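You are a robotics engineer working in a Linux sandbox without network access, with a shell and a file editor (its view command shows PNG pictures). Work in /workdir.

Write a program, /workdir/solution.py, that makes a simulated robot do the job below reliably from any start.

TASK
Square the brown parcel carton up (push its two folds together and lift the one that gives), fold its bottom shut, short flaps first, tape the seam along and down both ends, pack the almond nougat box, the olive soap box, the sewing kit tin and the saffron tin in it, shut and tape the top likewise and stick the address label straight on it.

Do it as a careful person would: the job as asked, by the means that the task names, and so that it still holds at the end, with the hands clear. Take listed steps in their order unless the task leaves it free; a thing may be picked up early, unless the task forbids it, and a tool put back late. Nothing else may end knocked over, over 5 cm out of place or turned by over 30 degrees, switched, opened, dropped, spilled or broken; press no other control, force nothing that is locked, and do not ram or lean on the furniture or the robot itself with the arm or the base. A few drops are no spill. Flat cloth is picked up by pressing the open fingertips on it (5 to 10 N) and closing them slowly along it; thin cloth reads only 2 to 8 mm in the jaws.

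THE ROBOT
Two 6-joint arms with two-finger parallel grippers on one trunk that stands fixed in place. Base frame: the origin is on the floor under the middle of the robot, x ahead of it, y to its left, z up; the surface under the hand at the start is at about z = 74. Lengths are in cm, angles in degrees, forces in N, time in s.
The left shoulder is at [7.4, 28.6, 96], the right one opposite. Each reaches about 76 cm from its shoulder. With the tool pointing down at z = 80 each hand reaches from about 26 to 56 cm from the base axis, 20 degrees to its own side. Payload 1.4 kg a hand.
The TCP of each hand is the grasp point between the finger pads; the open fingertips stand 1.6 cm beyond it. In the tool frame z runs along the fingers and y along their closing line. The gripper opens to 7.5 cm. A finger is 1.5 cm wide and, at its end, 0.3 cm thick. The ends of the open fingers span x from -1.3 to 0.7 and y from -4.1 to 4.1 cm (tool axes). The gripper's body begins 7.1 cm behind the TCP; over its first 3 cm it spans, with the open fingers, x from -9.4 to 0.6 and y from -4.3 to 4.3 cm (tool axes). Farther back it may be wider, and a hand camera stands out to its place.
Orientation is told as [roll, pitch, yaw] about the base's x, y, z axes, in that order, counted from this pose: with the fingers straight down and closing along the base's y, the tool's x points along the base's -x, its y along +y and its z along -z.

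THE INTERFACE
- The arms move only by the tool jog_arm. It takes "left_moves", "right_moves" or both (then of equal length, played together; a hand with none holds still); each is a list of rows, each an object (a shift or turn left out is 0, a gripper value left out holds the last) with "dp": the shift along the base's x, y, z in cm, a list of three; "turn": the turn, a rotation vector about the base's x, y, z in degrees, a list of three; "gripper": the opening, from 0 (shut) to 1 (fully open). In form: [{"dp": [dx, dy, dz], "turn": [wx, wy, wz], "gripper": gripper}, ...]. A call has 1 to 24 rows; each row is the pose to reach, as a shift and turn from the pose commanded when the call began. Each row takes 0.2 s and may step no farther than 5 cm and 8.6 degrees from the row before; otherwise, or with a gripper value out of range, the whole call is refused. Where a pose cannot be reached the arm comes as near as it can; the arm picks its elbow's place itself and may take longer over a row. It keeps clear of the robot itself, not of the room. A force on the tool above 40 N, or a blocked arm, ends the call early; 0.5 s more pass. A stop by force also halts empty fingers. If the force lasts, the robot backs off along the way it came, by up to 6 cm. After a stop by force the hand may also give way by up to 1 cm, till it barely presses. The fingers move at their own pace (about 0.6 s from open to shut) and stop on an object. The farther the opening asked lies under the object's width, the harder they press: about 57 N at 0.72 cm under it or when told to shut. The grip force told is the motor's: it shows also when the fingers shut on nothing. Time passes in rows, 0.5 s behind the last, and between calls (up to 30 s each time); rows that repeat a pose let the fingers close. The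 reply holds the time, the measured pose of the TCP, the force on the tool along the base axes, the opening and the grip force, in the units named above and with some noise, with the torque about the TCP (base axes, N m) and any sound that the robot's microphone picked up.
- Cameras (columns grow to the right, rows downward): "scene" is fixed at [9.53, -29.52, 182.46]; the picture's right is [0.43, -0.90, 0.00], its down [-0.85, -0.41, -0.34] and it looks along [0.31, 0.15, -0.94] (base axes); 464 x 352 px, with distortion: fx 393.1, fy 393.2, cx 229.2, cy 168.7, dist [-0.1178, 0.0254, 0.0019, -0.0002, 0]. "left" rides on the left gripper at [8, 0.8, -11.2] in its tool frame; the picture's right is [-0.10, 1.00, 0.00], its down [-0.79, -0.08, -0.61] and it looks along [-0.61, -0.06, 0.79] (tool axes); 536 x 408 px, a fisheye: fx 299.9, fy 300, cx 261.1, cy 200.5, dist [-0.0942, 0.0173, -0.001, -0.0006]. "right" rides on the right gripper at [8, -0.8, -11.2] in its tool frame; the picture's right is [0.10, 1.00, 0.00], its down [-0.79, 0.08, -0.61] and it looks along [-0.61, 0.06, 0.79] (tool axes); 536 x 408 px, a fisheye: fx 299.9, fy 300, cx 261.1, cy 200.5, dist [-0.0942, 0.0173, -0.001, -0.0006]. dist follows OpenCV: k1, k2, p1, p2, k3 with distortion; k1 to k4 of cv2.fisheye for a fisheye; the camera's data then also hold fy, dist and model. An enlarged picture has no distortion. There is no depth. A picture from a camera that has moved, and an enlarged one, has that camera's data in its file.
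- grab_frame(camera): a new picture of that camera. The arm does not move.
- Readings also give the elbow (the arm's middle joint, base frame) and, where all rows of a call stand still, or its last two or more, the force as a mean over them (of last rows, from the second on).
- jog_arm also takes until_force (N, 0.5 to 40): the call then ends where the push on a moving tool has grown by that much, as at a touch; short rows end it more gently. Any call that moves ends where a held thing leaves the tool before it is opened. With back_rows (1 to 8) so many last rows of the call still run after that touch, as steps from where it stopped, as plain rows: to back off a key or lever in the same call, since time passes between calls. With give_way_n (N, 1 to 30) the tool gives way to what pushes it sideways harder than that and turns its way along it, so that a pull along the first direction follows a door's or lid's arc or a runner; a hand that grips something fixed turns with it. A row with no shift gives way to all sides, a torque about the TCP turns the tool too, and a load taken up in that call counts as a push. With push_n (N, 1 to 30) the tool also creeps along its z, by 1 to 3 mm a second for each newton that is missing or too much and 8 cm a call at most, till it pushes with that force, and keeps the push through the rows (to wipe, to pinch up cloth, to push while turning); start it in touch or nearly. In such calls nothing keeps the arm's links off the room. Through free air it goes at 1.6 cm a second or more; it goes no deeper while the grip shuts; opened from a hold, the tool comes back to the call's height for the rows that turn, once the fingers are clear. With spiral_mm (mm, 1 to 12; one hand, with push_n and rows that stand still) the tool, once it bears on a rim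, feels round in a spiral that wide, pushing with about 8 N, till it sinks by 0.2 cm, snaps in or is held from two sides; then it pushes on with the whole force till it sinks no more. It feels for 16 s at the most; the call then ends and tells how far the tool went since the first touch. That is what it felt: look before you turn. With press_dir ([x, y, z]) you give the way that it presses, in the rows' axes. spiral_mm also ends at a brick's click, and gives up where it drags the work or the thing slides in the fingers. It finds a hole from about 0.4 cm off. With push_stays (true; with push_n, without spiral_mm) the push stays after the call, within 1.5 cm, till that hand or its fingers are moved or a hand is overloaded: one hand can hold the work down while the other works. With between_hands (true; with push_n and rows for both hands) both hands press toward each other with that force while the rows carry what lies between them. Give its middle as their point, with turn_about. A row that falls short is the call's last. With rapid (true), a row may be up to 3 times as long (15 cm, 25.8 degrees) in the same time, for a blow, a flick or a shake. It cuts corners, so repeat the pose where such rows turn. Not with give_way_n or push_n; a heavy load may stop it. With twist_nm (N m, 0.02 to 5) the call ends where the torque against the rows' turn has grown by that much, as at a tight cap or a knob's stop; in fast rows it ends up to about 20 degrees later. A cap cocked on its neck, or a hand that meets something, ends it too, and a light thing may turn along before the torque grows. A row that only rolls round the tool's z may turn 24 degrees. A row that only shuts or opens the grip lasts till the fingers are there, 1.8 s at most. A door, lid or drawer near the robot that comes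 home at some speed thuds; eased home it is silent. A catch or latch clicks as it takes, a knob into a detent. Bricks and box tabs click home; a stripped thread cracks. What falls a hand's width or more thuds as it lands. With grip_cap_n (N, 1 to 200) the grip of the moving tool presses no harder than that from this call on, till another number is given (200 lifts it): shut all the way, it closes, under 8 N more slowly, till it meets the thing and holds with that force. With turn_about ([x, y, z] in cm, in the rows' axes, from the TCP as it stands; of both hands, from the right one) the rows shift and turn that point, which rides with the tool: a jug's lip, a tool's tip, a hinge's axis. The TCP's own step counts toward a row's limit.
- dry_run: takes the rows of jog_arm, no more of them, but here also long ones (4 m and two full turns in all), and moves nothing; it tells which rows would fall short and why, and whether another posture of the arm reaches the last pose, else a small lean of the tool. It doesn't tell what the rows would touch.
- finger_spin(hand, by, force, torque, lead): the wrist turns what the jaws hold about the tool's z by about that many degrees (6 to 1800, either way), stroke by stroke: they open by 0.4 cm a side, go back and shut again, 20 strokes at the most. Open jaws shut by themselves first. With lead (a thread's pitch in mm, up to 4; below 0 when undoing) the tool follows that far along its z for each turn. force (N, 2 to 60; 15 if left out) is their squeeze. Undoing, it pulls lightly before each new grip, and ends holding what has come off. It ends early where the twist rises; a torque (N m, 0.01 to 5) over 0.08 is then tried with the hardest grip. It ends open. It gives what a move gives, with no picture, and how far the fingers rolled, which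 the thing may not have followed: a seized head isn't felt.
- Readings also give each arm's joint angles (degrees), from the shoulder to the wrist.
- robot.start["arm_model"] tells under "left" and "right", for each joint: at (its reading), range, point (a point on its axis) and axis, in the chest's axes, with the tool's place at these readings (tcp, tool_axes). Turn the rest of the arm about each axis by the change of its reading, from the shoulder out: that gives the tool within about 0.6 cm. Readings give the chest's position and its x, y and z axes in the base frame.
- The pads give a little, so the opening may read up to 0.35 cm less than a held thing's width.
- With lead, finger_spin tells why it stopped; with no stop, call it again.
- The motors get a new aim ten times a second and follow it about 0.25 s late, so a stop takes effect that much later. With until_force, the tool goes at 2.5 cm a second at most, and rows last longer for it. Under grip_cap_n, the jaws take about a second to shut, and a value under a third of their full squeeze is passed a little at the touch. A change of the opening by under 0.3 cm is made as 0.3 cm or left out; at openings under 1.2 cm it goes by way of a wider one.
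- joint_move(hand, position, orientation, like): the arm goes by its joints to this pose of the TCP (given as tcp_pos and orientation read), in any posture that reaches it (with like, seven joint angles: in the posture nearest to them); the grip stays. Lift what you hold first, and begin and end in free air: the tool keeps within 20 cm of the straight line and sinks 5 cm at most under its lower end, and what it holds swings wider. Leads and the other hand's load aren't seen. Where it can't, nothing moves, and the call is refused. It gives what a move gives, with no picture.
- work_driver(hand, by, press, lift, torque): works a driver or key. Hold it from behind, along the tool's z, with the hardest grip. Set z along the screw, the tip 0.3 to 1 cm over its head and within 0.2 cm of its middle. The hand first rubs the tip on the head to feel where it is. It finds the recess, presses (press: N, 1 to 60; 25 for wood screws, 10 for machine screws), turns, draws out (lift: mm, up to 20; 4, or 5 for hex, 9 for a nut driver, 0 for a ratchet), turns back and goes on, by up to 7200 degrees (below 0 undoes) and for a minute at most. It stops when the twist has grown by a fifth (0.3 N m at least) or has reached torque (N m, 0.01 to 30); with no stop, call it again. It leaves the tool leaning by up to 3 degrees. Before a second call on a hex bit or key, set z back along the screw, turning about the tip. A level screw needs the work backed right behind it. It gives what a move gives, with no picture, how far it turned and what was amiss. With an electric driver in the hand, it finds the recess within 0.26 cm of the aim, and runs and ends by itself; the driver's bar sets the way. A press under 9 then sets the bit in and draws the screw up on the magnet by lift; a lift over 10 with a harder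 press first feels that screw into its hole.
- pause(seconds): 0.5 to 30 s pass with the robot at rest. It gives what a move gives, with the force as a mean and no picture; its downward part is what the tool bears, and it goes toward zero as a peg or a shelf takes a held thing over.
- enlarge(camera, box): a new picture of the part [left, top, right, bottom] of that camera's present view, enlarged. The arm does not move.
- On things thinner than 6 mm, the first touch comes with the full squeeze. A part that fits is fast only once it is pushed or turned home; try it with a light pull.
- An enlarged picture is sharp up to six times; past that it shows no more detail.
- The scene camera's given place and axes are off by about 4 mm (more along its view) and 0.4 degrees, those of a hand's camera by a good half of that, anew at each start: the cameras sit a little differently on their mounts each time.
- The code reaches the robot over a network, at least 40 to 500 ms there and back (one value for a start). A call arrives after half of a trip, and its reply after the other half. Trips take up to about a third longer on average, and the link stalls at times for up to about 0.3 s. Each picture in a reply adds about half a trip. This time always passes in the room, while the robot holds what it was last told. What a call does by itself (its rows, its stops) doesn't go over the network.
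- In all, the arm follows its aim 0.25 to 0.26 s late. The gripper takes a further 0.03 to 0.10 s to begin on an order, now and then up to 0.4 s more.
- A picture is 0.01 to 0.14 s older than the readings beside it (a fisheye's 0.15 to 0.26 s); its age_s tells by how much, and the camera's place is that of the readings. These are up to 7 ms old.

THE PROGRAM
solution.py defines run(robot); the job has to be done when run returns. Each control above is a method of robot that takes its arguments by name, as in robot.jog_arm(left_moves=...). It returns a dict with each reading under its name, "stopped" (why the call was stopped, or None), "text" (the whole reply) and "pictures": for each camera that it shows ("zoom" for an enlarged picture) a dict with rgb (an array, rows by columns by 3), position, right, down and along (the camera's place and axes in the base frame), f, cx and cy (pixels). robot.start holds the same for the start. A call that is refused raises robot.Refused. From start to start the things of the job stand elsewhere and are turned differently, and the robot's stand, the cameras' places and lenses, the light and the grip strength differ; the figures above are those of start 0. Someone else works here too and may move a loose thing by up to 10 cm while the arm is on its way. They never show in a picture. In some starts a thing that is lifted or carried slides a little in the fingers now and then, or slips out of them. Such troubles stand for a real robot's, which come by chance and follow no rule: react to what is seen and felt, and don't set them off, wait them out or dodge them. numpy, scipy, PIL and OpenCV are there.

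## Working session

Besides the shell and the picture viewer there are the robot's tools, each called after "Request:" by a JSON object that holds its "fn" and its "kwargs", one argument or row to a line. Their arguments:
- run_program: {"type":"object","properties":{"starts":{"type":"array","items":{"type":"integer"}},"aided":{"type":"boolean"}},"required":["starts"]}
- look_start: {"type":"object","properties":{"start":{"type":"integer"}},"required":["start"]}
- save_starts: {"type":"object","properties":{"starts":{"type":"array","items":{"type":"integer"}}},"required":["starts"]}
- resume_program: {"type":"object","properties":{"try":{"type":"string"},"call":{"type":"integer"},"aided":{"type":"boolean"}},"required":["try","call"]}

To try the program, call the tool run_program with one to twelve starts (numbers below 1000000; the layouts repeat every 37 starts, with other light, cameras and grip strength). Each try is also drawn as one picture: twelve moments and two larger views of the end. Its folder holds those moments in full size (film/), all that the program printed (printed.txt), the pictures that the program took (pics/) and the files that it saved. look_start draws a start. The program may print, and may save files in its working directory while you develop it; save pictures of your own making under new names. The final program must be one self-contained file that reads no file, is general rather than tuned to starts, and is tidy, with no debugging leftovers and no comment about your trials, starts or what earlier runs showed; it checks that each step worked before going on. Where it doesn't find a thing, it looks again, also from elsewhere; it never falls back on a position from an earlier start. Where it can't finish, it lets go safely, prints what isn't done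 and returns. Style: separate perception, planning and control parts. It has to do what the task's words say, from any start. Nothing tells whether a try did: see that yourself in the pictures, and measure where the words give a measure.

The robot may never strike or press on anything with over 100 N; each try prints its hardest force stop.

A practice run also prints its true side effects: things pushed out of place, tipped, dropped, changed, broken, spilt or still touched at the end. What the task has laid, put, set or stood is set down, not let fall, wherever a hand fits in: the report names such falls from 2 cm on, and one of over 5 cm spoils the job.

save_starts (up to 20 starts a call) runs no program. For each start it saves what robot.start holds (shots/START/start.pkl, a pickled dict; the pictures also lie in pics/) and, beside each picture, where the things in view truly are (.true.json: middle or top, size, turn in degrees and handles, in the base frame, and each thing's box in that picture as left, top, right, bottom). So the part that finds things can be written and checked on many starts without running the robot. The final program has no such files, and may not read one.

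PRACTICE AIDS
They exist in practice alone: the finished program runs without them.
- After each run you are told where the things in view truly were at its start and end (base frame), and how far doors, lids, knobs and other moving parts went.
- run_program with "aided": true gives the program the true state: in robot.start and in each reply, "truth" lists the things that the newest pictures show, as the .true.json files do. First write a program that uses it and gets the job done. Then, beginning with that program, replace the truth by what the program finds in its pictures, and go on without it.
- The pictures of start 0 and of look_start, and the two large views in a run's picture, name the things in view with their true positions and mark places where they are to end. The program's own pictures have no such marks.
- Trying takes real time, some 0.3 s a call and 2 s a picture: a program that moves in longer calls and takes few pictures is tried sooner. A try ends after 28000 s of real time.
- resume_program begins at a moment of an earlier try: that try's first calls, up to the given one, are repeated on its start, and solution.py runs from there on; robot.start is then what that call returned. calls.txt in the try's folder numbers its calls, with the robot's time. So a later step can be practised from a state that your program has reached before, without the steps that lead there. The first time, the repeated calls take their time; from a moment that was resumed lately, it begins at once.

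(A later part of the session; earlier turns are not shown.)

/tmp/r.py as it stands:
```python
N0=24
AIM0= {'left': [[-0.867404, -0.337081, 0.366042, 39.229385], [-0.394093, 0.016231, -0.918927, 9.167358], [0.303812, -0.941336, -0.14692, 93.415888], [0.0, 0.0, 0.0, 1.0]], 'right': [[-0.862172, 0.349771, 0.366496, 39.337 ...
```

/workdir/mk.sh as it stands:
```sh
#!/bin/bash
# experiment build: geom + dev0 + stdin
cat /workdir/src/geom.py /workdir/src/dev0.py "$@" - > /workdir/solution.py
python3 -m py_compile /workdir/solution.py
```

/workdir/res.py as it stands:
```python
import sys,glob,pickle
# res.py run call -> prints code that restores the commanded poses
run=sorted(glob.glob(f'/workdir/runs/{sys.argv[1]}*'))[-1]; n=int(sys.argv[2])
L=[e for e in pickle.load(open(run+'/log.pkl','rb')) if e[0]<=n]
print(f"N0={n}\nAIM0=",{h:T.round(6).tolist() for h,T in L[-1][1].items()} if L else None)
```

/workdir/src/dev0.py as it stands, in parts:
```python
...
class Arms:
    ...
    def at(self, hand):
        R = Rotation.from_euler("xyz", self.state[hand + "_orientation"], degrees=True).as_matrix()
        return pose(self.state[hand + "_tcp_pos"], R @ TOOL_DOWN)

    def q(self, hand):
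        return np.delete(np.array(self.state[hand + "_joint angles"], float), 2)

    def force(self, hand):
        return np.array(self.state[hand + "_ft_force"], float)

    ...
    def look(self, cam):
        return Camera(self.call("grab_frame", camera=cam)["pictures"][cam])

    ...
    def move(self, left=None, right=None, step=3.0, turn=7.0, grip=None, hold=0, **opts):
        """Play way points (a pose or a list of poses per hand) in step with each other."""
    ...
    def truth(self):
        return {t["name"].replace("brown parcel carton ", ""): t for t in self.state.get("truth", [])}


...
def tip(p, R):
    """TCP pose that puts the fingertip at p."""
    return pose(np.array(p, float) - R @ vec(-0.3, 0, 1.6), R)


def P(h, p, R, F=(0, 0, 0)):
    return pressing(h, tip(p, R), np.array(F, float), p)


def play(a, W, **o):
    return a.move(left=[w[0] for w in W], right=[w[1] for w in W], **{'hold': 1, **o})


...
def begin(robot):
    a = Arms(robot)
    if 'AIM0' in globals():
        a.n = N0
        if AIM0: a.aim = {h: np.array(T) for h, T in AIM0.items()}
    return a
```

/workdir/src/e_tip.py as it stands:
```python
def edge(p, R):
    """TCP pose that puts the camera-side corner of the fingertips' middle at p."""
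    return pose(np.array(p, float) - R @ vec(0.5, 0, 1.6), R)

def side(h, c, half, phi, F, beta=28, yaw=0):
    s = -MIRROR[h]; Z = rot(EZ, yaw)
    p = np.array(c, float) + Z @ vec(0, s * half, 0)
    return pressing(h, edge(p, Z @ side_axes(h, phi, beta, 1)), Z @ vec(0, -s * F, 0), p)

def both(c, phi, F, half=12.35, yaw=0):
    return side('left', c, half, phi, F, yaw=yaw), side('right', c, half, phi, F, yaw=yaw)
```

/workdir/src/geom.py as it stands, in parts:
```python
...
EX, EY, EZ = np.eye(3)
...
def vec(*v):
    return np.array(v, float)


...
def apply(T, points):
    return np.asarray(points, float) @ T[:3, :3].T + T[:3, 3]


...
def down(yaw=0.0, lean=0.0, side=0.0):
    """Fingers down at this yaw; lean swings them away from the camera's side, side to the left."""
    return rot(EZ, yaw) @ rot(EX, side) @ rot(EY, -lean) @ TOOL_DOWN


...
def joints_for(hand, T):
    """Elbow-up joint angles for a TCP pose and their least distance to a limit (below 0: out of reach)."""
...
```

Request:
{"fn": "run_program", "kwargs": {
  "starts": [10,32,27],
  "aided": true
}}

```text
start 10: the program ran to its end; ended at 43 s after 22 calls; force stops 0; side effects: parcel right is still touched; parcel left is still touched; parcel right bottom is still touched; picture: runs/028_start10/film.png
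truly, at the start (base frame, cm): almond nougat box middle [34.5, -34.9, 75.3], turned -104.0 degrees; brown parcel carton inside top [45.1, 9.9, 82.8], turned -90.0 degrees; olive soap box middle [30.1, -21.5, 75.7], turned -97.0 degrees; sewing kit tin middle [45.3, -25.1, 75.2], turned -86.0 degrees; saffron tin middle [55.6, -36.8, 75.2], turned -65.0 degrees; address label middle [42.2, 49.2, 81.5], turned -95.0 degrees; brown parcel carton back bottom flap middle [40.3, -7.1, 75.2], turned to 0.0 degrees (shut 90.0, open 0.0); label feeder middle [44.8, 49.0, 77.7], turned -95.0 degrees; brown parcel carton back wall middle [49.7, -7.1, 75.2], turned to 178.0 degrees (shut 90.0, open 0.0); red tape gun middle [41.8, 32.2, 76.9], turned 0.0 degrees; brown parcel carton back top flap middle [59.0, -7.0, 75.2], turned to 0.0 degrees (shut 90.0, open 0.0); softener insert middle [37.5, -48.6, 75.9], turned -87.0 degrees; liquid detergent gate middle [50.0, -49.0, 76.8], turned -85.0 degrees; brown parcel carton front bottom flap middle [40.2, 9.9, 74.2], turned to 0.0 degrees (shut 90.0, open 0.0); brown parcel carton left bottom flap middle [40.5, 13.4, 74.9], turned to 0.0 degrees (shut 90.0, open 0.0); carton leaflet middle [73.1, -3.3, 87.3], turned -91.0 degrees
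truly, at the end (base frame, cm): almond nougat box middle [34.5, -34.9, 75.3], turned -104.0 degrees; brown parcel carton inside top [34.5, 5.6, 86.2], turned -75.0 degrees; olive soap box middle [30.1, -21.5, 75.7], turned -97.0 degrees; sewing kit tin middle [45.5, -25.0, 75.2], turned -86.0 degrees; saffron tin middle [55.6, -36.8, 75.2], turned -65.0 degrees; address label middle [42.2, 49.2, 81.5], turned -95.0 degrees; brown parcel carton right wall middle [43.1, -9.1, 90.2], turned to 56.8 degrees (shut 90.0, open 0.0); brown parcel carton right bottom flap middle [34.4, -11.4, 90.2], turned to 0.0 degrees (shut 90.0, open 0.0); brown parcel carton left wall middle [37.1, 13.2, 82.6], turned to 56.8 degrees (shut 90.0, open 0.0); brown parcel carton left top flap middle [45.8, 15.5, 82.6], turned to 0.0 degrees (shut 90.0, open 0.0); brown parcel carton back wall middle [40.6, 0.1, 94.8], turned to 123.2 degrees (shut 90.0, open 0.0); brown parcel carton right top flap middle [51.8, -6.8, 90.2], turned to -0.0 degrees (shut 90.0, open 0.0); brown parcel carton back bottom flap middle [31.6, -2.4, 94.8], turned to 0.4 degrees (shut 90.0, open 0.0); brown parcel carton back top flap middle [49.7, 2.4, 94.8], turned to 0.4 degrees (shut 90.0, open 0.0); brown parcel carton left bottom flap middle [28.5, 10.9, 82.6], turned to -0.0 degrees (shut 90.0, open 0.0); brown parcel carton front bottom flap middle [30.5, 1.7, 78.1], turned to 1.0 degrees (shut 90.0, open 0.0)
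truly, parts that move: brown parcel carton back bottom flap turns from 90 (shut) to 0 (open) degrees: 0 at the start, 0 to 0.4 on the way, 0.4 at the end; brown parcel carton back wall turns from 90 (shut) to 0 (open) degrees: 178 at the start, 64.5 to 178 on the way, 123.2 at the end; brown parcel carton back top flap turns from 90 (shut) to 0 (open) degrees: 0 at the start, 0 to 0.4 on the way, 0.4 at the end; brown parcel carton front bottom flap turns from 90 (shut) to 0 (open) degrees: 0 at the start, 0 to 1 on the way, 1 at the end; brown parcel carton left bottom flap turns from 90 (shut) to 0 (open) degrees: 0 at the start, 0 to 0 on the way, -0 at the end; brown parcel carton left wall turns from 90 (shut) to 0 (open) degrees: 2 at the start, 2 to 115.5 on the way, 56.8 at the end; brown parcel carton left top flap turns from 90 (shut) to 0 (open) degrees: 0 at the start, 0 to 0 on the way, 0 at the end; brown parcel carton front top flap turns from 90 (shut) to 0 (open) degrees: 0 at the start, 0 to 0.5 on the way, 0.5 at the end
[3] carried | l [43.3 13.9 76.1] e[ 1.8  3.4 -0.6] r[ 7. -3.  2.] F[3. 8. 3.] o0.0 | r [ 41.1 -26.   82.2] e[-0.2 -1.9 -0.3] r[-4.  1. -1.] F[ 2. -6.  0.] o0.0
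[4]  {'left wall': 2.1, 'left b': 0.0, 'back wall': 177.9, 'left t': 0.0, 'back b': 0.0, 'front b': 0.0, 'back t': 0.0, 'front t': 0.0} [38.8, 4.0, 84.5] -93.0
14 -0.4; 17 -1.33; [6] pushed | l [42.9 12.9 76.3] e[ 1.4  6.3 -2.8] r[15. -2.  5.] F[ 2. 13. -0.] o0.0 | r [ 40.9 -25.9  82.2] e[ 0.1 -5.9 -0.7] r[-13.  -0.  -2.] F[  2. -13.   2.] o0.0
[7]  {'left wall': 24.2, 'left b': -0.0, 'back wall': 155.8, 'right b': -0.0, 'left t': -0.0, 'back b': -0.0, 'front b': 0.1, 'back t': -0.0, 'front t': 0.5} [38.3, 1.6, 82.9] -93.0
[8] 115 | l [42.  13.9 75.3] e[ 0.7  0.8 -0.1] r[ 2. -2.  1.] F[-0.  3.  2.] o0.0 | r [41.3 -5.4 89.3] e[-0.  -0.8 -0. ] r[-1.  0. -0.] F[-1. -2.  0.] o0.0
[9]  {'right wall': 115.5, 'left wall': 115.5, 'right b': -0.0, 'left b': -0.0, 'left t': -0.0, 'right t': -0.0, 'back wall': 64.5, 'front b': 0.1, 'back b': -0.0, 'back t': -0.0} [38.2, 0.8, 83.0] -91.0
[10] 82 | l [42.2 13.5 75.6] e[0.9 0.1 0.7] r[-1. -2.  0.] F[0. 2. 2.] o0.0 | r [ 41.6 -14.6  91.2] e[-0.  -0.7  1.1] r[-1. -0.  1.] F[-1. -2.  3.] o0.0
[11]  {'left wall': 79.6, 'left b': -0.0, 'right b': -0.0, 'left t': -0.0, 'back wall': 100.4, 'back b': -0.0, 'front b': 0.1, 'back t': -0.0} [38.4, 0.7, 82.9] -91.0
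[15] squeezed | l [41.6 14.  84.3] e[ 1.4  1.6 -0. ] r[ 1. -1.  4.] F[-0.  8.  0.] o7.49 | r [ 41.7 -13.7  84.4] e[ 1.4 -1.6  0.1] r[-1. -1. -4.] F[-1. -8.  2.] o7.46
[16]  {'left wall': 88.4, 'right b': -0.0, 'left b': -0.0, 'left t': -0.0, 'right t': -0.0, 'back wall': 91.6, 'back b': 0.2, 'back t': 0.2, 'front b': 0.0} [38.9, 0.5, 83.0] -88.0
20 [ 4.  8. -4.] [(87.9, [-1.0, -0.03, 0.03])]
35 [-0.  8. -2.] [(88.5, [-0.96, -0.03, 0.29])]
50 [-2.  1. -0.] [(56.8, [-0.97, -0.26, 0.0])]

start 32: the program ran to its end; ended at 39 s after 23 calls; force stops 0; side effects: parcel right is still touched; parcel left is still touched; picture: runs/028_start32/film.png
truly, at the start (base frame, cm): almond nougat box middle [35.7, -38.6, 75.3], turned 91.0 degrees; brown parcel carton inside top [37.1, 5.4, 82.8], turned -93.0 degrees; olive soap box middle [32.4, -29.5, 75.7], turned -89.0 degrees; sewing kit tin middle [48.5, -35.8, 75.2], turned 171.0 degrees; saffron tin middle [57.5, -47.8, 75.2], turned 175.0 degrees; address label middle [48.5, 41.2, 81.5], turned -89.0 degrees; brown parcel carton left bottom flap middle [32.7, 9.1, 74.9], turned to 0.0 degrees (shut 90.0, open 0.0); brown parcel carton front bottom flap middle [32.2, 5.6, 74.2], turned to 0.0 degrees (shut 90.0, open 0.0); brown parcel carton left wall middle [41.7, 8.6, 74.9], turned to 2.0 degrees (shut 90.0, open 0.0); brown parcel carton left top flap middle [50.7, 8.2, 74.9], turned to 0.0 degrees (shut 90.0, open 0.0); brown parcel carton front top flap middle [50.9, 4.7, 74.2], turned to 0.0 degrees (shut 90.0, open 0.0); brown parcel carton back bottom flap middle [31.3, -11.4, 75.2], turned to 0.0 degrees (shut 90.0, open 0.0); brown parcel carton back wall middle [40.7, -11.8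, 75.2], turned to 178.0 degrees (shut 90.0, open 0.0); red tape gun middle [45.4, 25.9, 76.9], turned 2.0 degrees; brown parcel carton back top flap middle [50.1, -12.3, 75.2], turned to 0.0 degrees (shut 90.0, open 0.0); softener insert middle [37.5, -53.6, 75.9], turned -87.0 degrees
truly, at the end (base frame, cm): brown parcel carton middle [35.7, 2.5, 77.1], turned -76.0 degrees; almond nougat box middle [35.7, -38.6, 75.3], turned 91.0 degrees; brown parcel carton inside top [30.8, 3.5, 85.5], turned -76.0 degrees; olive soap box middle [32.4, -29.5, 75.7], turned -89.0 degrees; sewing kit tin middle [48.5, -35.8, 75.2], turned 171.0 degrees; saffron tin middle [57.5, -47.8, 75.2], turned 175.0 degrees; address label middle [48.5, 41.2, 81.5], turned -89.0 degrees; brown parcel carton right wall middle [39.2, -11.5, 88.2], turned to 57.4 degrees (shut 90.0, open 0.0); brown parcel carton right top flap middle [48.0, -9.3, 88.2], turned to -0.1 degrees (shut 90.0, open 0.0); brown parcel carton right bottom flap middle [30.5, -13.7, 88.2], turned to -0.1 degrees (shut 90.0, open 0.0); brown parcel carton left top flap middle [42.2, 13.6, 82.5], turned to 0.2 degrees (shut 90.0, open 0.0); brown parcel carton back wall middle [37.0, -2.6, 93.6], turned to 122.6 degrees (shut 90.0, open 0.0); brown parcel carton left wall middle [33.4, 11.4, 82.5], turned to 57.4 degrees (shut 90.0, open 0.0); brown parcel carton back top flap middle [46.1, -0.3, 93.5], turned to 0.3 degrees (shut 90.0, open 0.0); brown parcel carton back bottom flap middle [27.9, -4.9, 93.5], turned to 0.3 degrees (shut 90.0, open 0.0); brown parcel carton front top flap middle [44.8, 4.9, 77.2], turned to 1.0 degrees (shut 90.0, open 0.0)
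truly, parts that move: brown parcel carton left bottom flap turns from 90 (shut) to 0 (open) degrees: 0 at the start, -0.1 to 0 on the way, -0 at the end; brown parcel carton front bottom flap turns from 90 (shut) to 0 (open) degrees: 0 at the start, 0 to 1.1 on the way, 0.7 at the end; brown parcel carton left wall turns from 90 (shut) to 0 (open) degrees: 2 at the start, 2 to 115.7 on the way, 57.4 at the end; brown parcel carton left top flap turns from 90 (shut) to 0 (open) degrees: 0 at the start, 0 to 0.2 on the way, 0.2 at the end; brown parcel carton front top flap turns from 90 (shut) to 0 (open) degrees: 0 at the start, 0 to 1.2 on the way, 1 at the end; brown parcel carton back bottom flap turns from 90 (shut) to 0 (open) degrees: 0 at the start, 0 to 0.3 on the way, 0.3 at the end; brown parcel carton back wall turns from 90 (shut) to 0 (open) degrees: 178 at the start, 64.3 to 178 on the way, 122.6 at the end; brown parcel carton back top flap turns from 90 (shut) to 0 (open) degrees: 0 at the start, 0 to 0.3 on the way, 0.3 at the end
[3] carried | l [42.  11.8 75.7] e[ 0.4  3.5 -1.1] r[ 8. -1.  2.] F[1. 6. 0.] o0.0 | r [ 41.1 -28.6  82.5] e[-0.1 -2.4  0. ] r[-5. -0. -1.] F[-4. -6.  0.] o0.0
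[4]  {'left wall': 2.0, 'left b': 0.0, 'back wall': 178.0, 'left t': 0.0, 'front b': 0.0, 'back b': 0.0, 'back t': 0.0, 'front t': 0.0} [37.8, 1.5, 84.7] -92.0
14 -0.45; 17 -0.62; 20 -0.83; [7] pushed | l [42.  11.4 75.8] e[ 0.4  8.4 -4.7] r[20.  1.  7.] F[ 2. 18. -0.] o0.0 | r [ 41.1 -28.3  82.4] e[ 0.9 -7.5 -0.7] r[-17.  -2.  -2.] F[ -2. -17.   1.] o0.0
[8]  {'left wall': 2.0, 'left b': 0.0, 'back wall': 178.0, 'left t': 0.0, 'front b': 0.0, 'back b': 0.0, 'back t': 0.0, 'front t': 0.0} [37.7, 1.4, 84.7] -92.0
[9] 115 | l [41.7 11.5 74.9] e[ 0.3  0.6 -0.5] r[ 2. -1.  1.] F[ 0.  1. -1.] o0.0 | r [41.4 -7.6 89.5] e[ 0.  -0.9  0.2] r[-2. -1. -1.] F[-0. -2.  1.] o0.0
[10]  {'right wall': 115.7, 'left wall': 115.7, 'right b': -0.1, 'left b': -0.1, 'left t': 0.0, 'back wall': 64.3, 'front b': 1.1, 'back b': 0.1, 'front t': 1.2} [37.8, -1.5, 83.1] -91.0
[11] 82 | l [41.7 11.3 75.2] e[0.4 0.1 0.2] r[-1. -1.  0.] F[0. 1. 1.] o0.0 | r [ 41.3 -16.6  91.3] e[-0.2 -0.6  1.2] r[-1.  0.  1.] F[-2. -3.  4.] o0.0
[12]  {'left wall': 81.7, 'left b': -0.1, 'left t': 0.0, 'back wall': 98.3, 'right t': -0.1, 'back b': 0.1, 'front b': 1.1, 'back t': 0.1, 'front t': 1.2} [37.9, -1.6, 83.0] -91.0
[16] squeezed | l [42.6 11.9 86.7] e[2.4 1.6 2.3] r[ 0. -9.  4.] F[1. 9. 7.] o7.45 | r [ 41.3 -15.5  84.4] e[ 1.  -1.2  0.1] r[-0. -0. -3.] F[ 0. -7.  1.] o7.5
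[17]  {'right wall': 87.0, 'left wall': 87.0, 'right b': -0.1, 'left t': 0.0, 'left b': -0.1, 'right t': -0.1, 'back wall': 93.0, 'back b': 0.2, 'back t': 0.2} [38.5, -1.3, 82.8] -87.0
20 [ 0.  8. -3.] [(76.9, [-0.99, -0.15, -0.02])]
35 [-1.  7. -3.] [(76.7, [-0.96, -0.15, 0.24])]
50 [-0.  1. -1.] [(57.4, [-0.97, -0.24, 0.0])]

start 27: the program ran to its end; ended at 46 s after 23 calls; force stops 0; side effects: parcel right is still touched; parcel left is still touched; picture: runs/028_start27/film.png
truly, at the start (base frame, cm): brown parcel carton middle [41.0, -0.5, 74.2], turned -90.0 degrees; almond nougat box middle [56.7, -49.1, 75.3], turned 180.0 degrees; brown parcel carton inside top [36.5, -0.5, 82.8], turned -90.0 degrees; olive soap box middle [28.9, -37.2, 75.7], turned 46.0 degrees; sewing kit tin middle [57.0, -34.1, 75.2], turned 81.0 degrees; saffron tin middle [43.4, -41.5, 75.2], turned 94.0 degrees; address label middle [45.5, 37.5, 81.5], turned -90.0 degrees; label feeder middle [48.1, 37.5, 77.7], turned -90.0 degrees; softener insert middle [37.5, -58.6, 75.9], turned -87.0 degrees; red tape gun middle [44.4, 21.5, 76.9], turned 0.0 degrees; drawer front panel middle [33.3, -75.0, 77.6], turned -90.0 degrees; liquid detergent gate middle [50.0, -59.0, 76.8], turned -85.0 degrees; brown parcel carton right bottom flap middle [32.0, -21.0, 74.5], turned to -0.0 degrees (shut 90.0, open 0.0); brown parcel carton back bottom flap middle [31.6, -17.5, 75.2], turned to 0.0 degrees (shut 90.0, open 0.0); brown parcel carton left bottom flap middle [32.0, 3.0, 74.9], turned to 0.0 degrees (shut 90.0, open 0.0); soap drawer body middle [49.6, -75.0, 76.4], turned -90.0 degrees
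truly, at the end (base frame, cm): brown parcel carton middle [38.2, -3.5, 78.3], turned -80.0 degrees; almond nougat box middle [56.7, -49.1, 75.3], turned 180.0 degrees; brown parcel carton inside top [33.3, -1.4, 86.5], turned -80.0 degrees; olive soap box middle [28.9, -37.2, 75.7], turned 46.0 degrees; sewing kit tin middle [57.0, -34.1, 75.2], turned 81.0 degrees; saffron tin middle [43.4, -41.5, 75.2], turned 94.0 degrees; address label middle [45.5, 37.5, 81.5], turned -90.0 degrees; brown parcel carton right wall middle [40.6, -16.5, 90.9], turned to 57.3 degrees (shut 90.0, open 0.0); brown parcel carton right bottom flap middle [31.7, -18.1, 90.9], turned to -0.0 degrees (shut 90.0, open 0.0); brown parcel carton right top flap middle [49.4, -14.9, 90.9], turned to -0.0 degrees (shut 90.0, open 0.0); brown parcel carton left wall middle [36.5, 6.0, 82.7], turned to 57.3 degrees (shut 90.0, open 0.0); brown parcel carton back wall middle [38.8, -7.0, 95.3], turned to 122.7 degrees (shut 90.0, open 0.0); brown parcel carton left top flap middle [45.3, 7.6, 82.7], turned to 0.0 degrees (shut 90.0, open 0.0); brown parcel carton back top flap middle [48.1, -5.3, 95.3], turned to 0.2 degrees (shut 90.0, open 0.0); brown parcel carton back bottom flap middle [29.6, -8.6, 95.3], turned to 0.2 degrees (shut 90.0, open 0.0); brown parcel carton left bottom flap middle [27.6, 4.4, 82.7], turned to -0.1 degrees (shut 90.0, open 0.0)
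truly, parts that move: brown parcel carton right bottom flap turns from 90 (shut) to 0 (open) degrees: -0 at the start, -0 to -0 on the way, -0 at the end; brown parcel carton back bottom flap turns from 90 (shut) to 0 (open) degrees: 0 at the start, 0 to 0.2 on the way, 0.2 at the end; brown parcel carton left bottom flap turns from 90 (shut) to 0 (open) degrees: 0 at the start, -0.1 to 0 on the way, -0.1 at the end; brown parcel carton left wall turns from 90 (shut) to 0 (open) degrees: 2 at the start, 2 to 117.5 on the way, 57.3 at the end; brown parcel carton back wall turns from 90 (shut) to 0 (open) degrees: 178 at the start, 62.5 to 178 on the way, 122.7 at the end; brown parcel carton left top flap turns from 90 (shut) to 0 (open) degrees: 0 at the start, 0 to 0 on the way, 0 at the end; brown parcel carton back top flap turns from 90 (shut) to 0 (open) degrees: 0 at the start, 0 to 0.2 on the way, 0.2 at the end; brown parcel carton front bottom flap turns from 90 (shut) to 0 (open) degrees: 0 at the start, 0 to 1.2 on the way, 0.8 at the end
[3] carried | l [41.5  8.  75.8] e[-0.3  4.2 -1.2] r[9. 2. 3.] F[-0.  8.  0.] o0.0 | r [ 41.  -32.9  82.4] e[ 0.2 -2.3  0.1] r[-5. -1. -1.] F[-1. -6. -1.] o0.0
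[4]  {'left wall': 2.0, 'right b': 0.0, 'back wall': 178.0, 'left b': -0.0, 'left t': 0.0, 'back b': -0.0, 'front b': 0.0, 'front t': -0.0} [37.5, -2.9, 84.8] -91.0
14 -0.4; 17 -0.6; 20 -0.82; [7] pushed | l [41.7  7.4 76. ] e[-0.1  9.4 -5.3] r[21.  4.  8.] F[ 0. 18.  0.] o0.0 | r [ 41.  -32.7  82.3] e[ 1.6 -7.7 -0.4] r[-17.  -4.  -2.] F[ -2. -16.   2.] o0.0
[8]  {'left wall': 2.0, 'right b': 0.0, 'back wall': 177.9, 'left b': -0.0, 'left t': 0.0, 'back b': -0.0, 'front b': 0.0, 'front t': -0.0} [37.5, -2.9, 84.7] -91.0
[9] 115 | l [42.   7.3 75.3] e[ 0.6  0.7 -0.2] r[ 2. -1.  1.] F[1. 2. 2.] o0.0 | r [ 41.4 -11.8  89.5] e[ 0.  -0.7  0.2] r[-2. -0. -1.] F[ 2. -1.  2.] o0.0
[10]  {'right wall': 117.5, 'left wall': 117.5, 'right b': -0.0, 'left b': -0.1, 'left t': 0.0, 'right t': -0.0, 'back wall': 62.5, 'back b': 0.0} [38.1, -6.3, 83.1] -89.0
[11] 82 | l [42.   7.  75.5] e[0.8 0.1 0.5] r[-1. -1.  1.] F[-1.  3.  1.] o0.0 | r [ 41.6 -21.1  91.3] e[ 0.1 -0.5  1.1] r[-1. -1.  0.] F[-0. -2.  4.] o0.0
[12]  {'left wall': 82.5, 'left b': -0.1, 'right b': -0.0, 'left t': 0.0, 'back wall': 97.5, 'back b': 0.0, 'front b': 1.2, 'front t': 0.5} [38.1, -6.4, 83.0] -89.0
[16] squeezed | l [42.6  7.8 86.4] e[2.4 2.  1.8] r[-0. -7.  5.] F[-1. 13.  6.] o7.45 | r [ 41.6 -20.1  84.4] e[ 1.2 -1.5  0.1] r[-1. -1. -4.] F[-0. -8.  2.] o7.51
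[17]  {'left wall': 89.2, 'right b': -0.0, 'left t': 0.0, 'left b': -0.1, 'back wall': 90.8, 'back t': 0.2, 'back b': 0.2, 'front b': 0.8} [38.1, -6.1, 82.8] -89.0
20 [ 0.  8. -3.] [(78.8, [-0.99, -0.1, 0.02])]
35 [ 0.  5. -2.] [(69.3, [-0.97, -0.11, 0.23])]
50 [ 0.  1. -2.] [(57.3, [-0.98, -0.18, 0.0])]
```

```bash
cd /workdir && python3 res.py 021 20 > /tmp/r.py; ./mk.sh src/e_tip.py /tmp/r.py <<'EOF'
def run(robot):
    a=begin(robot)
    c=vec(43,-3.2,84.5); c2=vec(41,-3.2,93)
    def st(tag):
        a.look('scene'); T=a.truth(); print(tag,np.round(a.force('left')),[(T[k]['now'],T[k]['axis'],T[k]['centre']) for k in ('left wall','right wall') if k in T][:1])
        return a.force('left')[1]>3
    play(a,[both(c-1.5*EZ,p,1) for p in (25,30,35,40,45)],hold=1); st('re')
    play(a,[both(c-1.5*EZ,45,10)],hold=1); st('sq')
    for p in (45,52,57,60,62,64,66,70,80,95,110):
        play(a,[both(c2,p,10)],hold=1,step=1.5)
        if not st(p): return
EOF
```

```text
(no output)
```

Request:
{"fn": "resume_program", "kwargs": {
  "try": "runs/021_start7",
  "call": 20,
  "aided": true
}}

```text
start 7: the program ran to its end; ended at 40 s after 6 calls; force stops 0; side effects: parcel right is still touched; parcel left bottom is still touched; parcel right bottom is still touched; picture: runs/029_start7/film.png
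truly, at the start (base frame, cm): brown parcel carton middle [46.0, 4.5, 74.2], turned -90.0 degrees; almond nougat box middle [60.4, -43.7, 75.3], turned -1.0 degrees; brown parcel carton inside top [41.5, 4.5, 82.8], turned -90.0 degrees; olive soap box middle [39.0, -31.2, 75.7], turned -88.0 degrees; sewing kit tin middle [51.2, -30.5, 75.2], turned -71.0 degrees; saffron tin middle [36.4, -46.7, 75.2], turned -98.0 degrees; address label middle [50.5, 42.5, 81.5], turned -90.0 degrees; drawer front panel middle [38.3, -70.0, 77.6], turned -90.0 degrees; softener insert middle [42.5, -53.6, 75.9], turned -87.0 degrees; label feeder middle [53.1, 42.5, 77.7], turned -90.0 degrees; liquid detergent gate middle [55.0, -54.0, 76.8], turned -85.0 degrees; red tape gun middle [49.4, 26.5, 76.9], turned 0.0 degrees; soap drawer body middle [54.6, -70.0, 76.4], turned -90.0 degrees; bleach insert middle [41.5, -85.9, 75.9], turned -94.0 degrees; brown parcel carton left bottom flap middle [37.0, 8.0, 74.9], turned to 0.0 degrees (shut 90.0, open 0.0); brown parcel carton left wall middle [46.0, 8.0, 74.9], turned to 2.0 degrees (shut 90.0, open 0.0)
truly, at the end (base frame, cm): brown parcel carton middle [45.3, 2.0, 78.6], turned -80.0 degrees; almond nougat box middle [60.4, -43.7, 75.3], turned -1.0 degrees; brown parcel carton inside top [40.3, 4.3, 86.6], turned -80.0 degrees; olive soap box middle [39.0, -31.2, 75.7], turned -88.0 degrees; sewing kit tin middle [51.2, -30.5, 75.2], turned -71.0 degrees; saffron tin middle [36.4, -46.7, 75.2], turned -98.0 degrees; address label middle [50.5, 42.5, 81.5], turned -90.0 degrees; brown parcel carton right bottom flap middle [38.8, -12.9, 91.3], turned to -0.0 degrees (shut 90.0, open 0.0); brown parcel carton right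 wall middle [47.7, -11.3, 91.3], turned to 53.2 degrees (shut 90.0, open 0.0); brown parcel carton left wall middle [43.6, 11.0, 82.6], turned to 53.2 degrees (shut 90.0, open 0.0); brown parcel carton left bottom flap middle [34.8, 9.4, 82.6], turned to -0.0 degrees (shut 90.0, open 0.0); brown parcel carton back bottom flap middle [36.8, -4.0, 95.3], turned to -0.0 degrees (shut 90.0, open 0.0); brown parcel carton back wall middle [46.0, -2.3, 95.3], turned to 126.8 degrees (shut 90.0, open 0.0); brown parcel carton left top flap middle [52.5, 12.6, 82.6], turned to -0.0 degrees (shut 90.0, open 0.0); brown parcel carton right top flap middle [56.5, -9.7, 91.3], turned to -0.1 degrees (shut 90.0, open 0.0); brown parcel carton front bottom flap middle [36.0, 0.3, 78.6], turned to 0.5 degrees (shut 90.0, open 0.0)
truly, parts that move: brown parcel carton left bottom flap turns from 90 (shut) to 0 (open) degrees: 0 at the start, 0 to 0 on the way, -0 at the end; brown parcel carton left wall turns from 90 (shut) to 0 (open) degrees: 2 at the start, 2 to 115.3 on the way, 53.2 at the end; brown parcel carton right wall turns from 90 (shut) to 0 (open) degrees: 115.3 at the start, 52.9 to 115.3 on the way, 53.2 at the end; brown parcel carton right bottom flap turns from 90 (shut) to 0 (open) degrees: -0 at the start, -0 to -0 on the way, -0 at the end; brown parcel carton left top flap turns from 90 (shut) to 0 (open) degrees: -0 at the start, -0 to -0 on the way, -0 at the end; brown parcel carton back wall turns from 90 (shut) to 0 (open) degrees: 64.7 at the start, 64.7 to 127.1 on the way, 126.8 at the end; brown parcel carton front bottom flap turns from 90 (shut) to 0 (open) degrees: 0.5 at the start, 0.5 to 0.5 on the way, 0.5 at the end; brown parcel carton back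 bottom flap turns from 90 (shut) to 0 (open) degrees: -0 at the start, -0 to -0 on the way, -0 at the end
re [ 1.  2. -3.] [(83.1, [-1.0, -0.08, 0.0], [43.9, 9.2, 82.8])]
sq [-0.  0. -3.] [(52.9, [-0.97, -0.23, 0.0], [44.3, 8.2, 82.5])]
45 [-0. -0.  0.] [(53.2, [-0.98, -0.18, 0.0], [43.6, 11.0, 82.6])]
```

```bash
cd /workdir && python3 res.py 028_start10 15 > /tmp/r.py; ./mk.sh src/e_tip.py /tmp/r.py <<'EOF'
def run(robot):
    a=begin(robot)
    c=vec(43.4,0.1,84); c2=vec(41,0.1,93)
    def st(tag):
        a.look('scene'); T=a.truth(); print(tag,np.round(a.force('left')),np.round(apply(a.at('left'),(.5,0,1.6)),1),np.round(apply(a.at('right'),(.5,0,1.6)),1),[(T[k]['now'],T[k]['axis'],T[k]['centre']) for k in ('left wall','right wall') if k in T][:1])
        return a.force('left')[1]>3
    for p in (20,28,34,38,42,46):
        play(a,[both(c,p,2)],hold=1); st('re')
        play(a,[both(c,p,10)],hold=1)
        if not st(p): return
    for p in (46,55,60,65,70,80,95,110):
        play(a,[both(c2,p,10)],hold=1,step=1.5)
        if not st(p): return
EOF
```

```text
(no output)
```

Request:
{"fn": "resume_program", "kwargs": {
  "try": "runs/028_start10",
  "call": 15,
  "aided": true
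}}

```text
start 10: the program ran to its end; ended at 51 s after 20 calls; force stops 0; side effects: parcel right is still touched; parcel left is still touched; parcel left bottom is still touched; parcel kit is still touched; picture: runs/030_start10/film.png
truly, at the start (base frame, cm): almond nougat box middle [34.5, -34.9, 75.3], turned -104.0 degrees; brown parcel carton inside top [45.1, 9.9, 82.8], turned -90.0 degrees; olive soap box middle [30.1, -21.5, 75.7], turned -97.0 degrees; sewing kit tin middle [45.3, -25.1, 75.2], turned -86.0 degrees; saffron tin middle [55.6, -36.8, 75.2], turned -65.0 degrees; address label middle [42.2, 49.2, 81.5], turned -95.0 degrees; brown parcel carton back bottom flap middle [40.3, -7.1, 75.2], turned to 0.0 degrees (shut 90.0, open 0.0); label feeder middle [44.8, 49.0, 77.7], turned -95.0 degrees; brown parcel carton back wall middle [49.7, -7.1, 75.2], turned to 178.0 degrees (shut 90.0, open 0.0); red tape gun middle [41.8, 32.2, 76.9], turned 0.0 degrees; brown parcel carton back top flap middle [59.0, -7.0, 75.2], turned to 0.0 degrees (shut 90.0, open 0.0); softener insert middle [37.5, -48.6, 75.9], turned -87.0 degrees; liquid detergent gate middle [50.0, -49.0, 76.8], turned -85.0 degrees; brown parcel carton front bottom flap middle [40.2, 9.9, 74.2], turned to 0.0 degrees (shut 90.0, open 0.0); brown parcel carton left bottom flap middle [40.5, 13.4, 74.9], turned to 0.0 degrees (shut 90.0, open 0.0); carton leaflet middle [73.1, -3.3, 87.3], turned -91.0 degrees
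truly, at the end (base frame, cm): brown parcel carton middle [46.7, 2.1, 78.7], turned -80.0 degrees; almond nougat box middle [34.5, -34.9, 75.3], turned -104.0 degrees; brown parcel carton inside top [41.7, 4.5, 86.7], turned -80.0 degrees; olive soap box middle [30.1, -21.5, 75.7], turned -97.0 degrees; sewing kit tin middle [44.3, -23.8, 75.2], turned -83.0 degrees; saffron tin middle [55.6, -36.8, 75.2], turned -65.0 degrees; address label middle [42.2, 49.2, 81.5], turned -95.0 degrees; brown parcel carton left wall middle [45.0, 11.5, 82.7], turned to 55.3 degrees (shut 90.0, open 0.0); brown parcel carton left bottom flap middle [36.2, 9.9, 82.7], turned to -0.0 degrees (shut 90.0, open 0.0); brown parcel carton right bottom flap middle [40.2, -12.4, 91.6], turned to -0.0 degrees (shut 90.0, open 0.0); brown parcel carton right wall middle [49.1, -10.8, 91.6], turned to 55.3 degrees (shut 90.0, open 0.0); brown parcel carton left top flap middle [53.9, 13.1, 82.7], turned to -0.0 degrees (shut 90.0, open 0.0); brown parcel carton front bottom flap middle [37.5, 0.4, 78.7], turned to 0.0 degrees (shut 90.0, open 0.0); brown parcel carton back bottom flap middle [38.1, -3.1, 95.6], turned to 0.2 degrees (shut 90.0, open 0.0); brown parcel carton back wall middle [47.4, -1.4, 95.6], turned to 124.7 degrees (shut 90.0, open 0.0); brown parcel carton right top flap middle [57.9, -9.2, 91.6], turned to -0.0 degrees (shut 90.0, open 0.0)
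truly, parts that move: brown parcel carton back bottom flap turns from 90 (shut) to 0 (open) degrees: 0 at the start, 0 to 0.2 on the way, 0.2 at the end; brown parcel carton back wall turns from 90 (shut) to 0 (open) degrees: 178 at the start, 64.5 to 178 on the way, 124.7 at the end; brown parcel carton back top flap turns from 90 (shut) to 0 (open) degrees: 0 at the start, 0 to 0.2 on the way, 0.2 at the end; brown parcel carton front bottom flap turns from 90 (shut) to 0 (open) degrees: 0 at the start, 0 to 0.1 on the way, 0 at the end; brown parcel carton left bottom flap turns from 90 (shut) to 0 (open) degrees: 0 at the start, 0 to 0 on the way, -0 at the end; brown parcel carton left wall turns from 90 (shut) to 0 (open) degrees: 2 at the start, 2 to 115.5 on the way, 55.3 at the end; brown parcel carton left top flap turns from 90 (shut) to 0 (open) degrees: 0 at the start, 0 to 0 on the way, -0 at the end; brown parcel carton front top flap turns from 90 (shut) to 0 (open) degrees: 0 at the start, 0 to 0.5 on the way, 0.3 at the end
re [-1.  3.  1.] [43.3 12.6 84.2] [ 43.3 -12.3  84.4] [(88.2, [-1.0, -0.04, 0.0], [44.2, 12.6, 82.9])]
20 [1. 8. 0.] [43.2 12.3 84.2] [ 43.2 -12.1  84.4] [(88.2, [-1.0, -0.04, 0.0], [44.1, 12.6, 82.9])]
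re [-1.  3. -3.] [43.2 12.5 84.2] [ 43.8 -12.3  84.6] [(87.3, [-1.0, -0.06, 0.0], [44.4, 12.6, 82.9])]
28 [-1.  7. -3.] [43.  12.3 84.3] [ 43.7 -12.1  84.6] [(87.2, [-1.0, -0.06, 0.0], [44.4, 12.6, 82.9])]
re [-1.  1. -1.] [43.1 12.5 84.3] [ 43.9 -12.3  84.7] [(86.8, [-1.0, -0.07, 0.0], [44.6, 12.6, 82.9])]
34 [-3.  8.  2.] [42.9 12.3 84.3] [ 43.8 -12.2  84.8] [(86.6, [-1.0, -0.07, 0.0], [44.5, 12.6, 82.9])]
re [-1.  1. -0.] [43.1 12.5 84.4] [ 44.  -12.4  84.7] [(86.0, [-1.0, -0.07, 0.0], [44.7, 12.6, 82.9])]
38 [1. 8. 0.] [43.  12.2 84.4] [ 43.9 -12.2  84.8] [(86.1, [-1.0, -0.07, 0.0], [44.7, 12.6, 82.9])]
re [-1.  2. -0.] [43.1 12.5 83.9] [ 44.2 -12.4  84.8] [(86.0, [-1.0, -0.07, 0.0], [44.7, 12.6, 82.9])]
42 [ 0.  0. -0.] [42.1 10.8 84.2] [ 43.1 -10.9  84.9] [(55.3, [-0.98, -0.18, 0.0], [45.0, 11.5, 82.7])]
```

```bash
cd /workdir && python3 res.py 030 32 > /tmp/r.py; ./mk.sh src/e_tip.py /tmp/r.py <<'EOF'
def run(robot):
    a=begin(robot)
    c=vec(43.4,0.1,84); c2=vec(41,0.1,93)
    for f in (2,3,4,5,6,7,8,9,10):
        play(a,[both(c,42,f)],hold=1); a.look('left'); a.look('right'); T=a.truth()
        print(f,a.force('left'),a.force('right'),a.state['left_wrist_torque'],a.state['right_wrist_torque'],np.round(a.q('left')-joints_for('left',a.aim['left'])[0],1),np.round(a.q('right')-joints_for('right',a.aim['right'])[0],1),[(T[k]['now'],T[k]['centre']) for k in ('right wall',) if k in T],a.state['left_gripper_force'],a.state['right_gripper_force'])
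        if T['right wall']['now']<70: break
EOF
```

```text
(no output)
```

Request:
{"fn": "resume_program", "kwargs": {
  "try": "runs/030_start10",
  "call": 32,
  "aided": true
}}

```text
start 10: the program ran to its end; ended at 59 s after 18 calls; force stops 0; side effects: parcel right is still touched; parcel left is still touched; parcel kit is still touched; picture: runs/031_start10/film.png
truly, at the start (base frame, cm): almond nougat box middle [34.5, -34.9, 75.3], turned -104.0 degrees; brown parcel carton inside top [45.1, 9.9, 82.8], turned -90.0 degrees; olive soap box middle [30.1, -21.5, 75.7], turned -97.0 degrees; sewing kit tin middle [45.3, -25.1, 75.2], turned -86.0 degrees; saffron tin middle [55.6, -36.8, 75.2], turned -65.0 degrees; address label middle [42.2, 49.2, 81.5], turned -95.0 degrees; brown parcel carton back bottom flap middle [40.3, -7.1, 75.2], turned to 0.0 degrees (shut 90.0, open 0.0); label feeder middle [44.8, 49.0, 77.7], turned -95.0 degrees; brown parcel carton back wall middle [49.7, -7.1, 75.2], turned to 178.0 degrees (shut 90.0, open 0.0); red tape gun middle [41.8, 32.2, 76.9], turned 0.0 degrees; brown parcel carton back top flap middle [59.0, -7.0, 75.2], turned to 0.0 degrees (shut 90.0, open 0.0); softener insert middle [37.5, -48.6, 75.9], turned -87.0 degrees; liquid detergent gate middle [50.0, -49.0, 76.8], turned -85.0 degrees; brown parcel carton front bottom flap middle [40.2, 9.9, 74.2], turned to 0.0 degrees (shut 90.0, open 0.0); brown parcel carton left bottom flap middle [40.5, 13.4, 74.9], turned to 0.0 degrees (shut 90.0, open 0.0); carton leaflet middle [73.1, -3.3, 87.3], turned -91.0 degrees
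truly, at the end (base frame, cm): brown parcel carton middle [46.6, 2.0, 77.4], turned -80.0 degrees; almond nougat box middle [34.5, -34.9, 75.3], turned -104.0 degrees; olive soap box middle [30.1, -21.5, 75.7], turned -97.0 degrees; sewing kit tin middle [44.5, -24.5, 75.2], turned -85.0 degrees; saffron tin middle [55.6, -36.8, 75.2], turned -65.0 degrees; address label middle [42.2, 49.2, 81.5], turned -95.0 degrees; brown parcel carton left wall middle [44.9, 12.0, 82.7], turned to 63.3 degrees (shut 90.0, open 0.0); brown parcel carton right bottom flap middle [39.9, -12.6, 89.2], turned to -0.0 degrees (shut 90.0, open 0.0); brown parcel carton right wall middle [48.8, -11.1, 89.2], turned to 63.3 degrees (shut 90.0, open 0.0); brown parcel carton left bottom flap middle [36.1, 10.5, 82.7], turned to -0.0 degrees (shut 90.0, open 0.0); brown parcel carton left top flap middle [53.8, 13.5, 82.7], turned to -0.0 degrees (shut 90.0, open 0.0); brown parcel carton right top flap middle [57.7, -9.6, 89.2], turned to -0.0 degrees (shut 90.0, open 0.0); brown parcel carton front bottom flap middle [37.4, 0.4, 77.4], turned to 0.0 degrees (shut 90.0, open 0.0); brown parcel carton back bottom flap middle [37.9, -2.6, 94.5], turned to 0.2 degrees (shut 90.0, open 0.0); brown parcel carton back wall middle [47.1, -1.1, 94.5], turned to 116.7 degrees (shut 90.0, open 0.0); red tape gun middle [41.8, 32.2, 76.9], turned 0.0 degrees
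truly, parts that move: brown parcel carton back bottom flap turns from 90 (shut) to 0 (open) degrees: 0 at the start, 0 to 0.2 on the way, 0.2 at the end; brown parcel carton back wall turns from 90 (shut) to 0 (open) degrees: 178 at the start, 91.6 to 178 on the way, 116.7 at the end; brown parcel carton back top flap turns from 90 (shut) to 0 (open) degrees: 0 at the start, 0 to 0.2 on the way, 0.2 at the end; brown parcel carton front bottom flap turns from 90 (shut) to 0 (open) degrees: 0 at the start, 0 to 0 on the way, 0 at the end; brown parcel carton left bottom flap turns from 90 (shut) to 0 (open) degrees: 0 at the start, 0 to 0 on the way, -0 at the end; brown parcel carton left wall turns from 90 (shut) to 0 (open) degrees: 88.4 at the start, 63.3 to 88.4 on the way, 63.3 at the end; brown parcel carton right wall turns from 90 (shut) to 0 (open) degrees: 88.4 at the start, 63.3 to 88.4 on the way, 63.3 at the end; brown parcel carton right bottom flap turns from 90 (shut) to 0 (open) degrees: -0 at the start, -0 to -0 on the way, -0 at the end
2 [0.3 3.  0.1] [ 0.2 -2.6  3. ] [-0.05, -0.03, 0.02] [-0.27, -0.06, -0.06] [-0.6  0.1  0.6 -0.6  0.   0.2] [-0.8 -0.4 -0.7 -1.9  0.3 -0.3] [(86.0, [46.5, -11.7, 82.8])] 0.1 0.1
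3 [-0.9  2.8  0.2] [ 0.3 -3.3  3.6] [-0.03, -0.01, 0.02] [-0.23, -0.07, -0.05] [-0.9  0.1  0.5 -0.6  0.4  0.3] [-1.  -0.5 -0.5 -2.3  0.7  0.1] [(86.0, [46.5, -11.7, 82.8])] 0.1 0.1
4 [-0.6  3.8 -0.6] [ 0.8 -4.8  3.1] [-0.01, 0.0, 0.02] [-0.24, -0.02, -0.08] [-1.1  0.1  0.4 -0.5  0.6  0.2] [-1.2 -0.5 -0.5 -2.4  1.   0.4] [(85.9, [46.5, -11.7, 82.8])] 0.0 0.0
5 [-0.3  4.4  0. ] [ 0.7 -4.5  1.2] [-0.06, 0.02, 0.1] [-0.32, 0.05, -0.15] [-1.3  0.1  0.2 -0.5  0.6  0.3] [-1.5 -0.5 -0.6 -2.2  1.2  0.4] [(85.9, [46.5, -11.7, 82.9])] 0.1 0.1
6 [-1.4  6.1 -0.2] [-0.6 -5.7  3.4] [-0.07, -0.01, 0.08] [-0.48, 0.03, -0.25] [-1.6  0.1  0.   0.1  0.7  0.3] [-1.6 -0.5 -0.7 -1.8  1.3  0.2] [(85.9, [46.3, -11.7, 83.0])] 0.1 0.0
7 [ 0.5  0.5 -0.1] [ 1.1 -1.6  0.9] [0.07, -0.01, 0.08] [-0.22, -0.05, -0.09] [-0.7  0.1  0.  -0.2  0.8  0.4] [-0.9 -0.5 -0.4 -2.4  1.5  0.8] [(63.3, [48.8, -11.1, 89.2])] 0.1 0.1
```

```bash
cd /workdir && ./mk.sh src/e_tip.py <<'EOF'
def run(robot):
    a=begin(robot)
    p=vec(38,42,74.2)
    a.move(left=[tip(p+16*EZ,down())],grip={'left':7.5})
    for w in (7.5,0):
      for lean,sd in ((0,0),(15,0),(28,0),(38,0),(-15,0),(-28,0),(-38,0)) if w else ((0,0),(0,25),(0,50)):
        R=down(0,lean,sd)
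        a.move(left=[tip(p+3*EZ,R)],grip={'left':w})
        s=f'w {w} lean {lean} side {sd}:'
        a.move(left=[P('left',p,R,(0,0,-10))],step=1.5)
        for d in (7,-5):
            a.move(left=[P('left',p+d*EY,R,(0,0,-10))],step=1,hold=3)
            F=np.array(a.state['left_mean force']); s+=f'  F{F} e{np.round((a.at("left")[:3,3]-a.aim["left"][:3,3]),1)} mu {abs(F[1]/F[2]):.2f}'
        print(s)
        a.move(left=[tip(p+3*EZ,R)])
EOF
```

```text
(no output)
```

Request:
{"fn": "resume_program", "kwargs": {
  "try": "runs/015_start7",
  "call": 0
}}

```text
refused: call: 1 to 14 in that try
```

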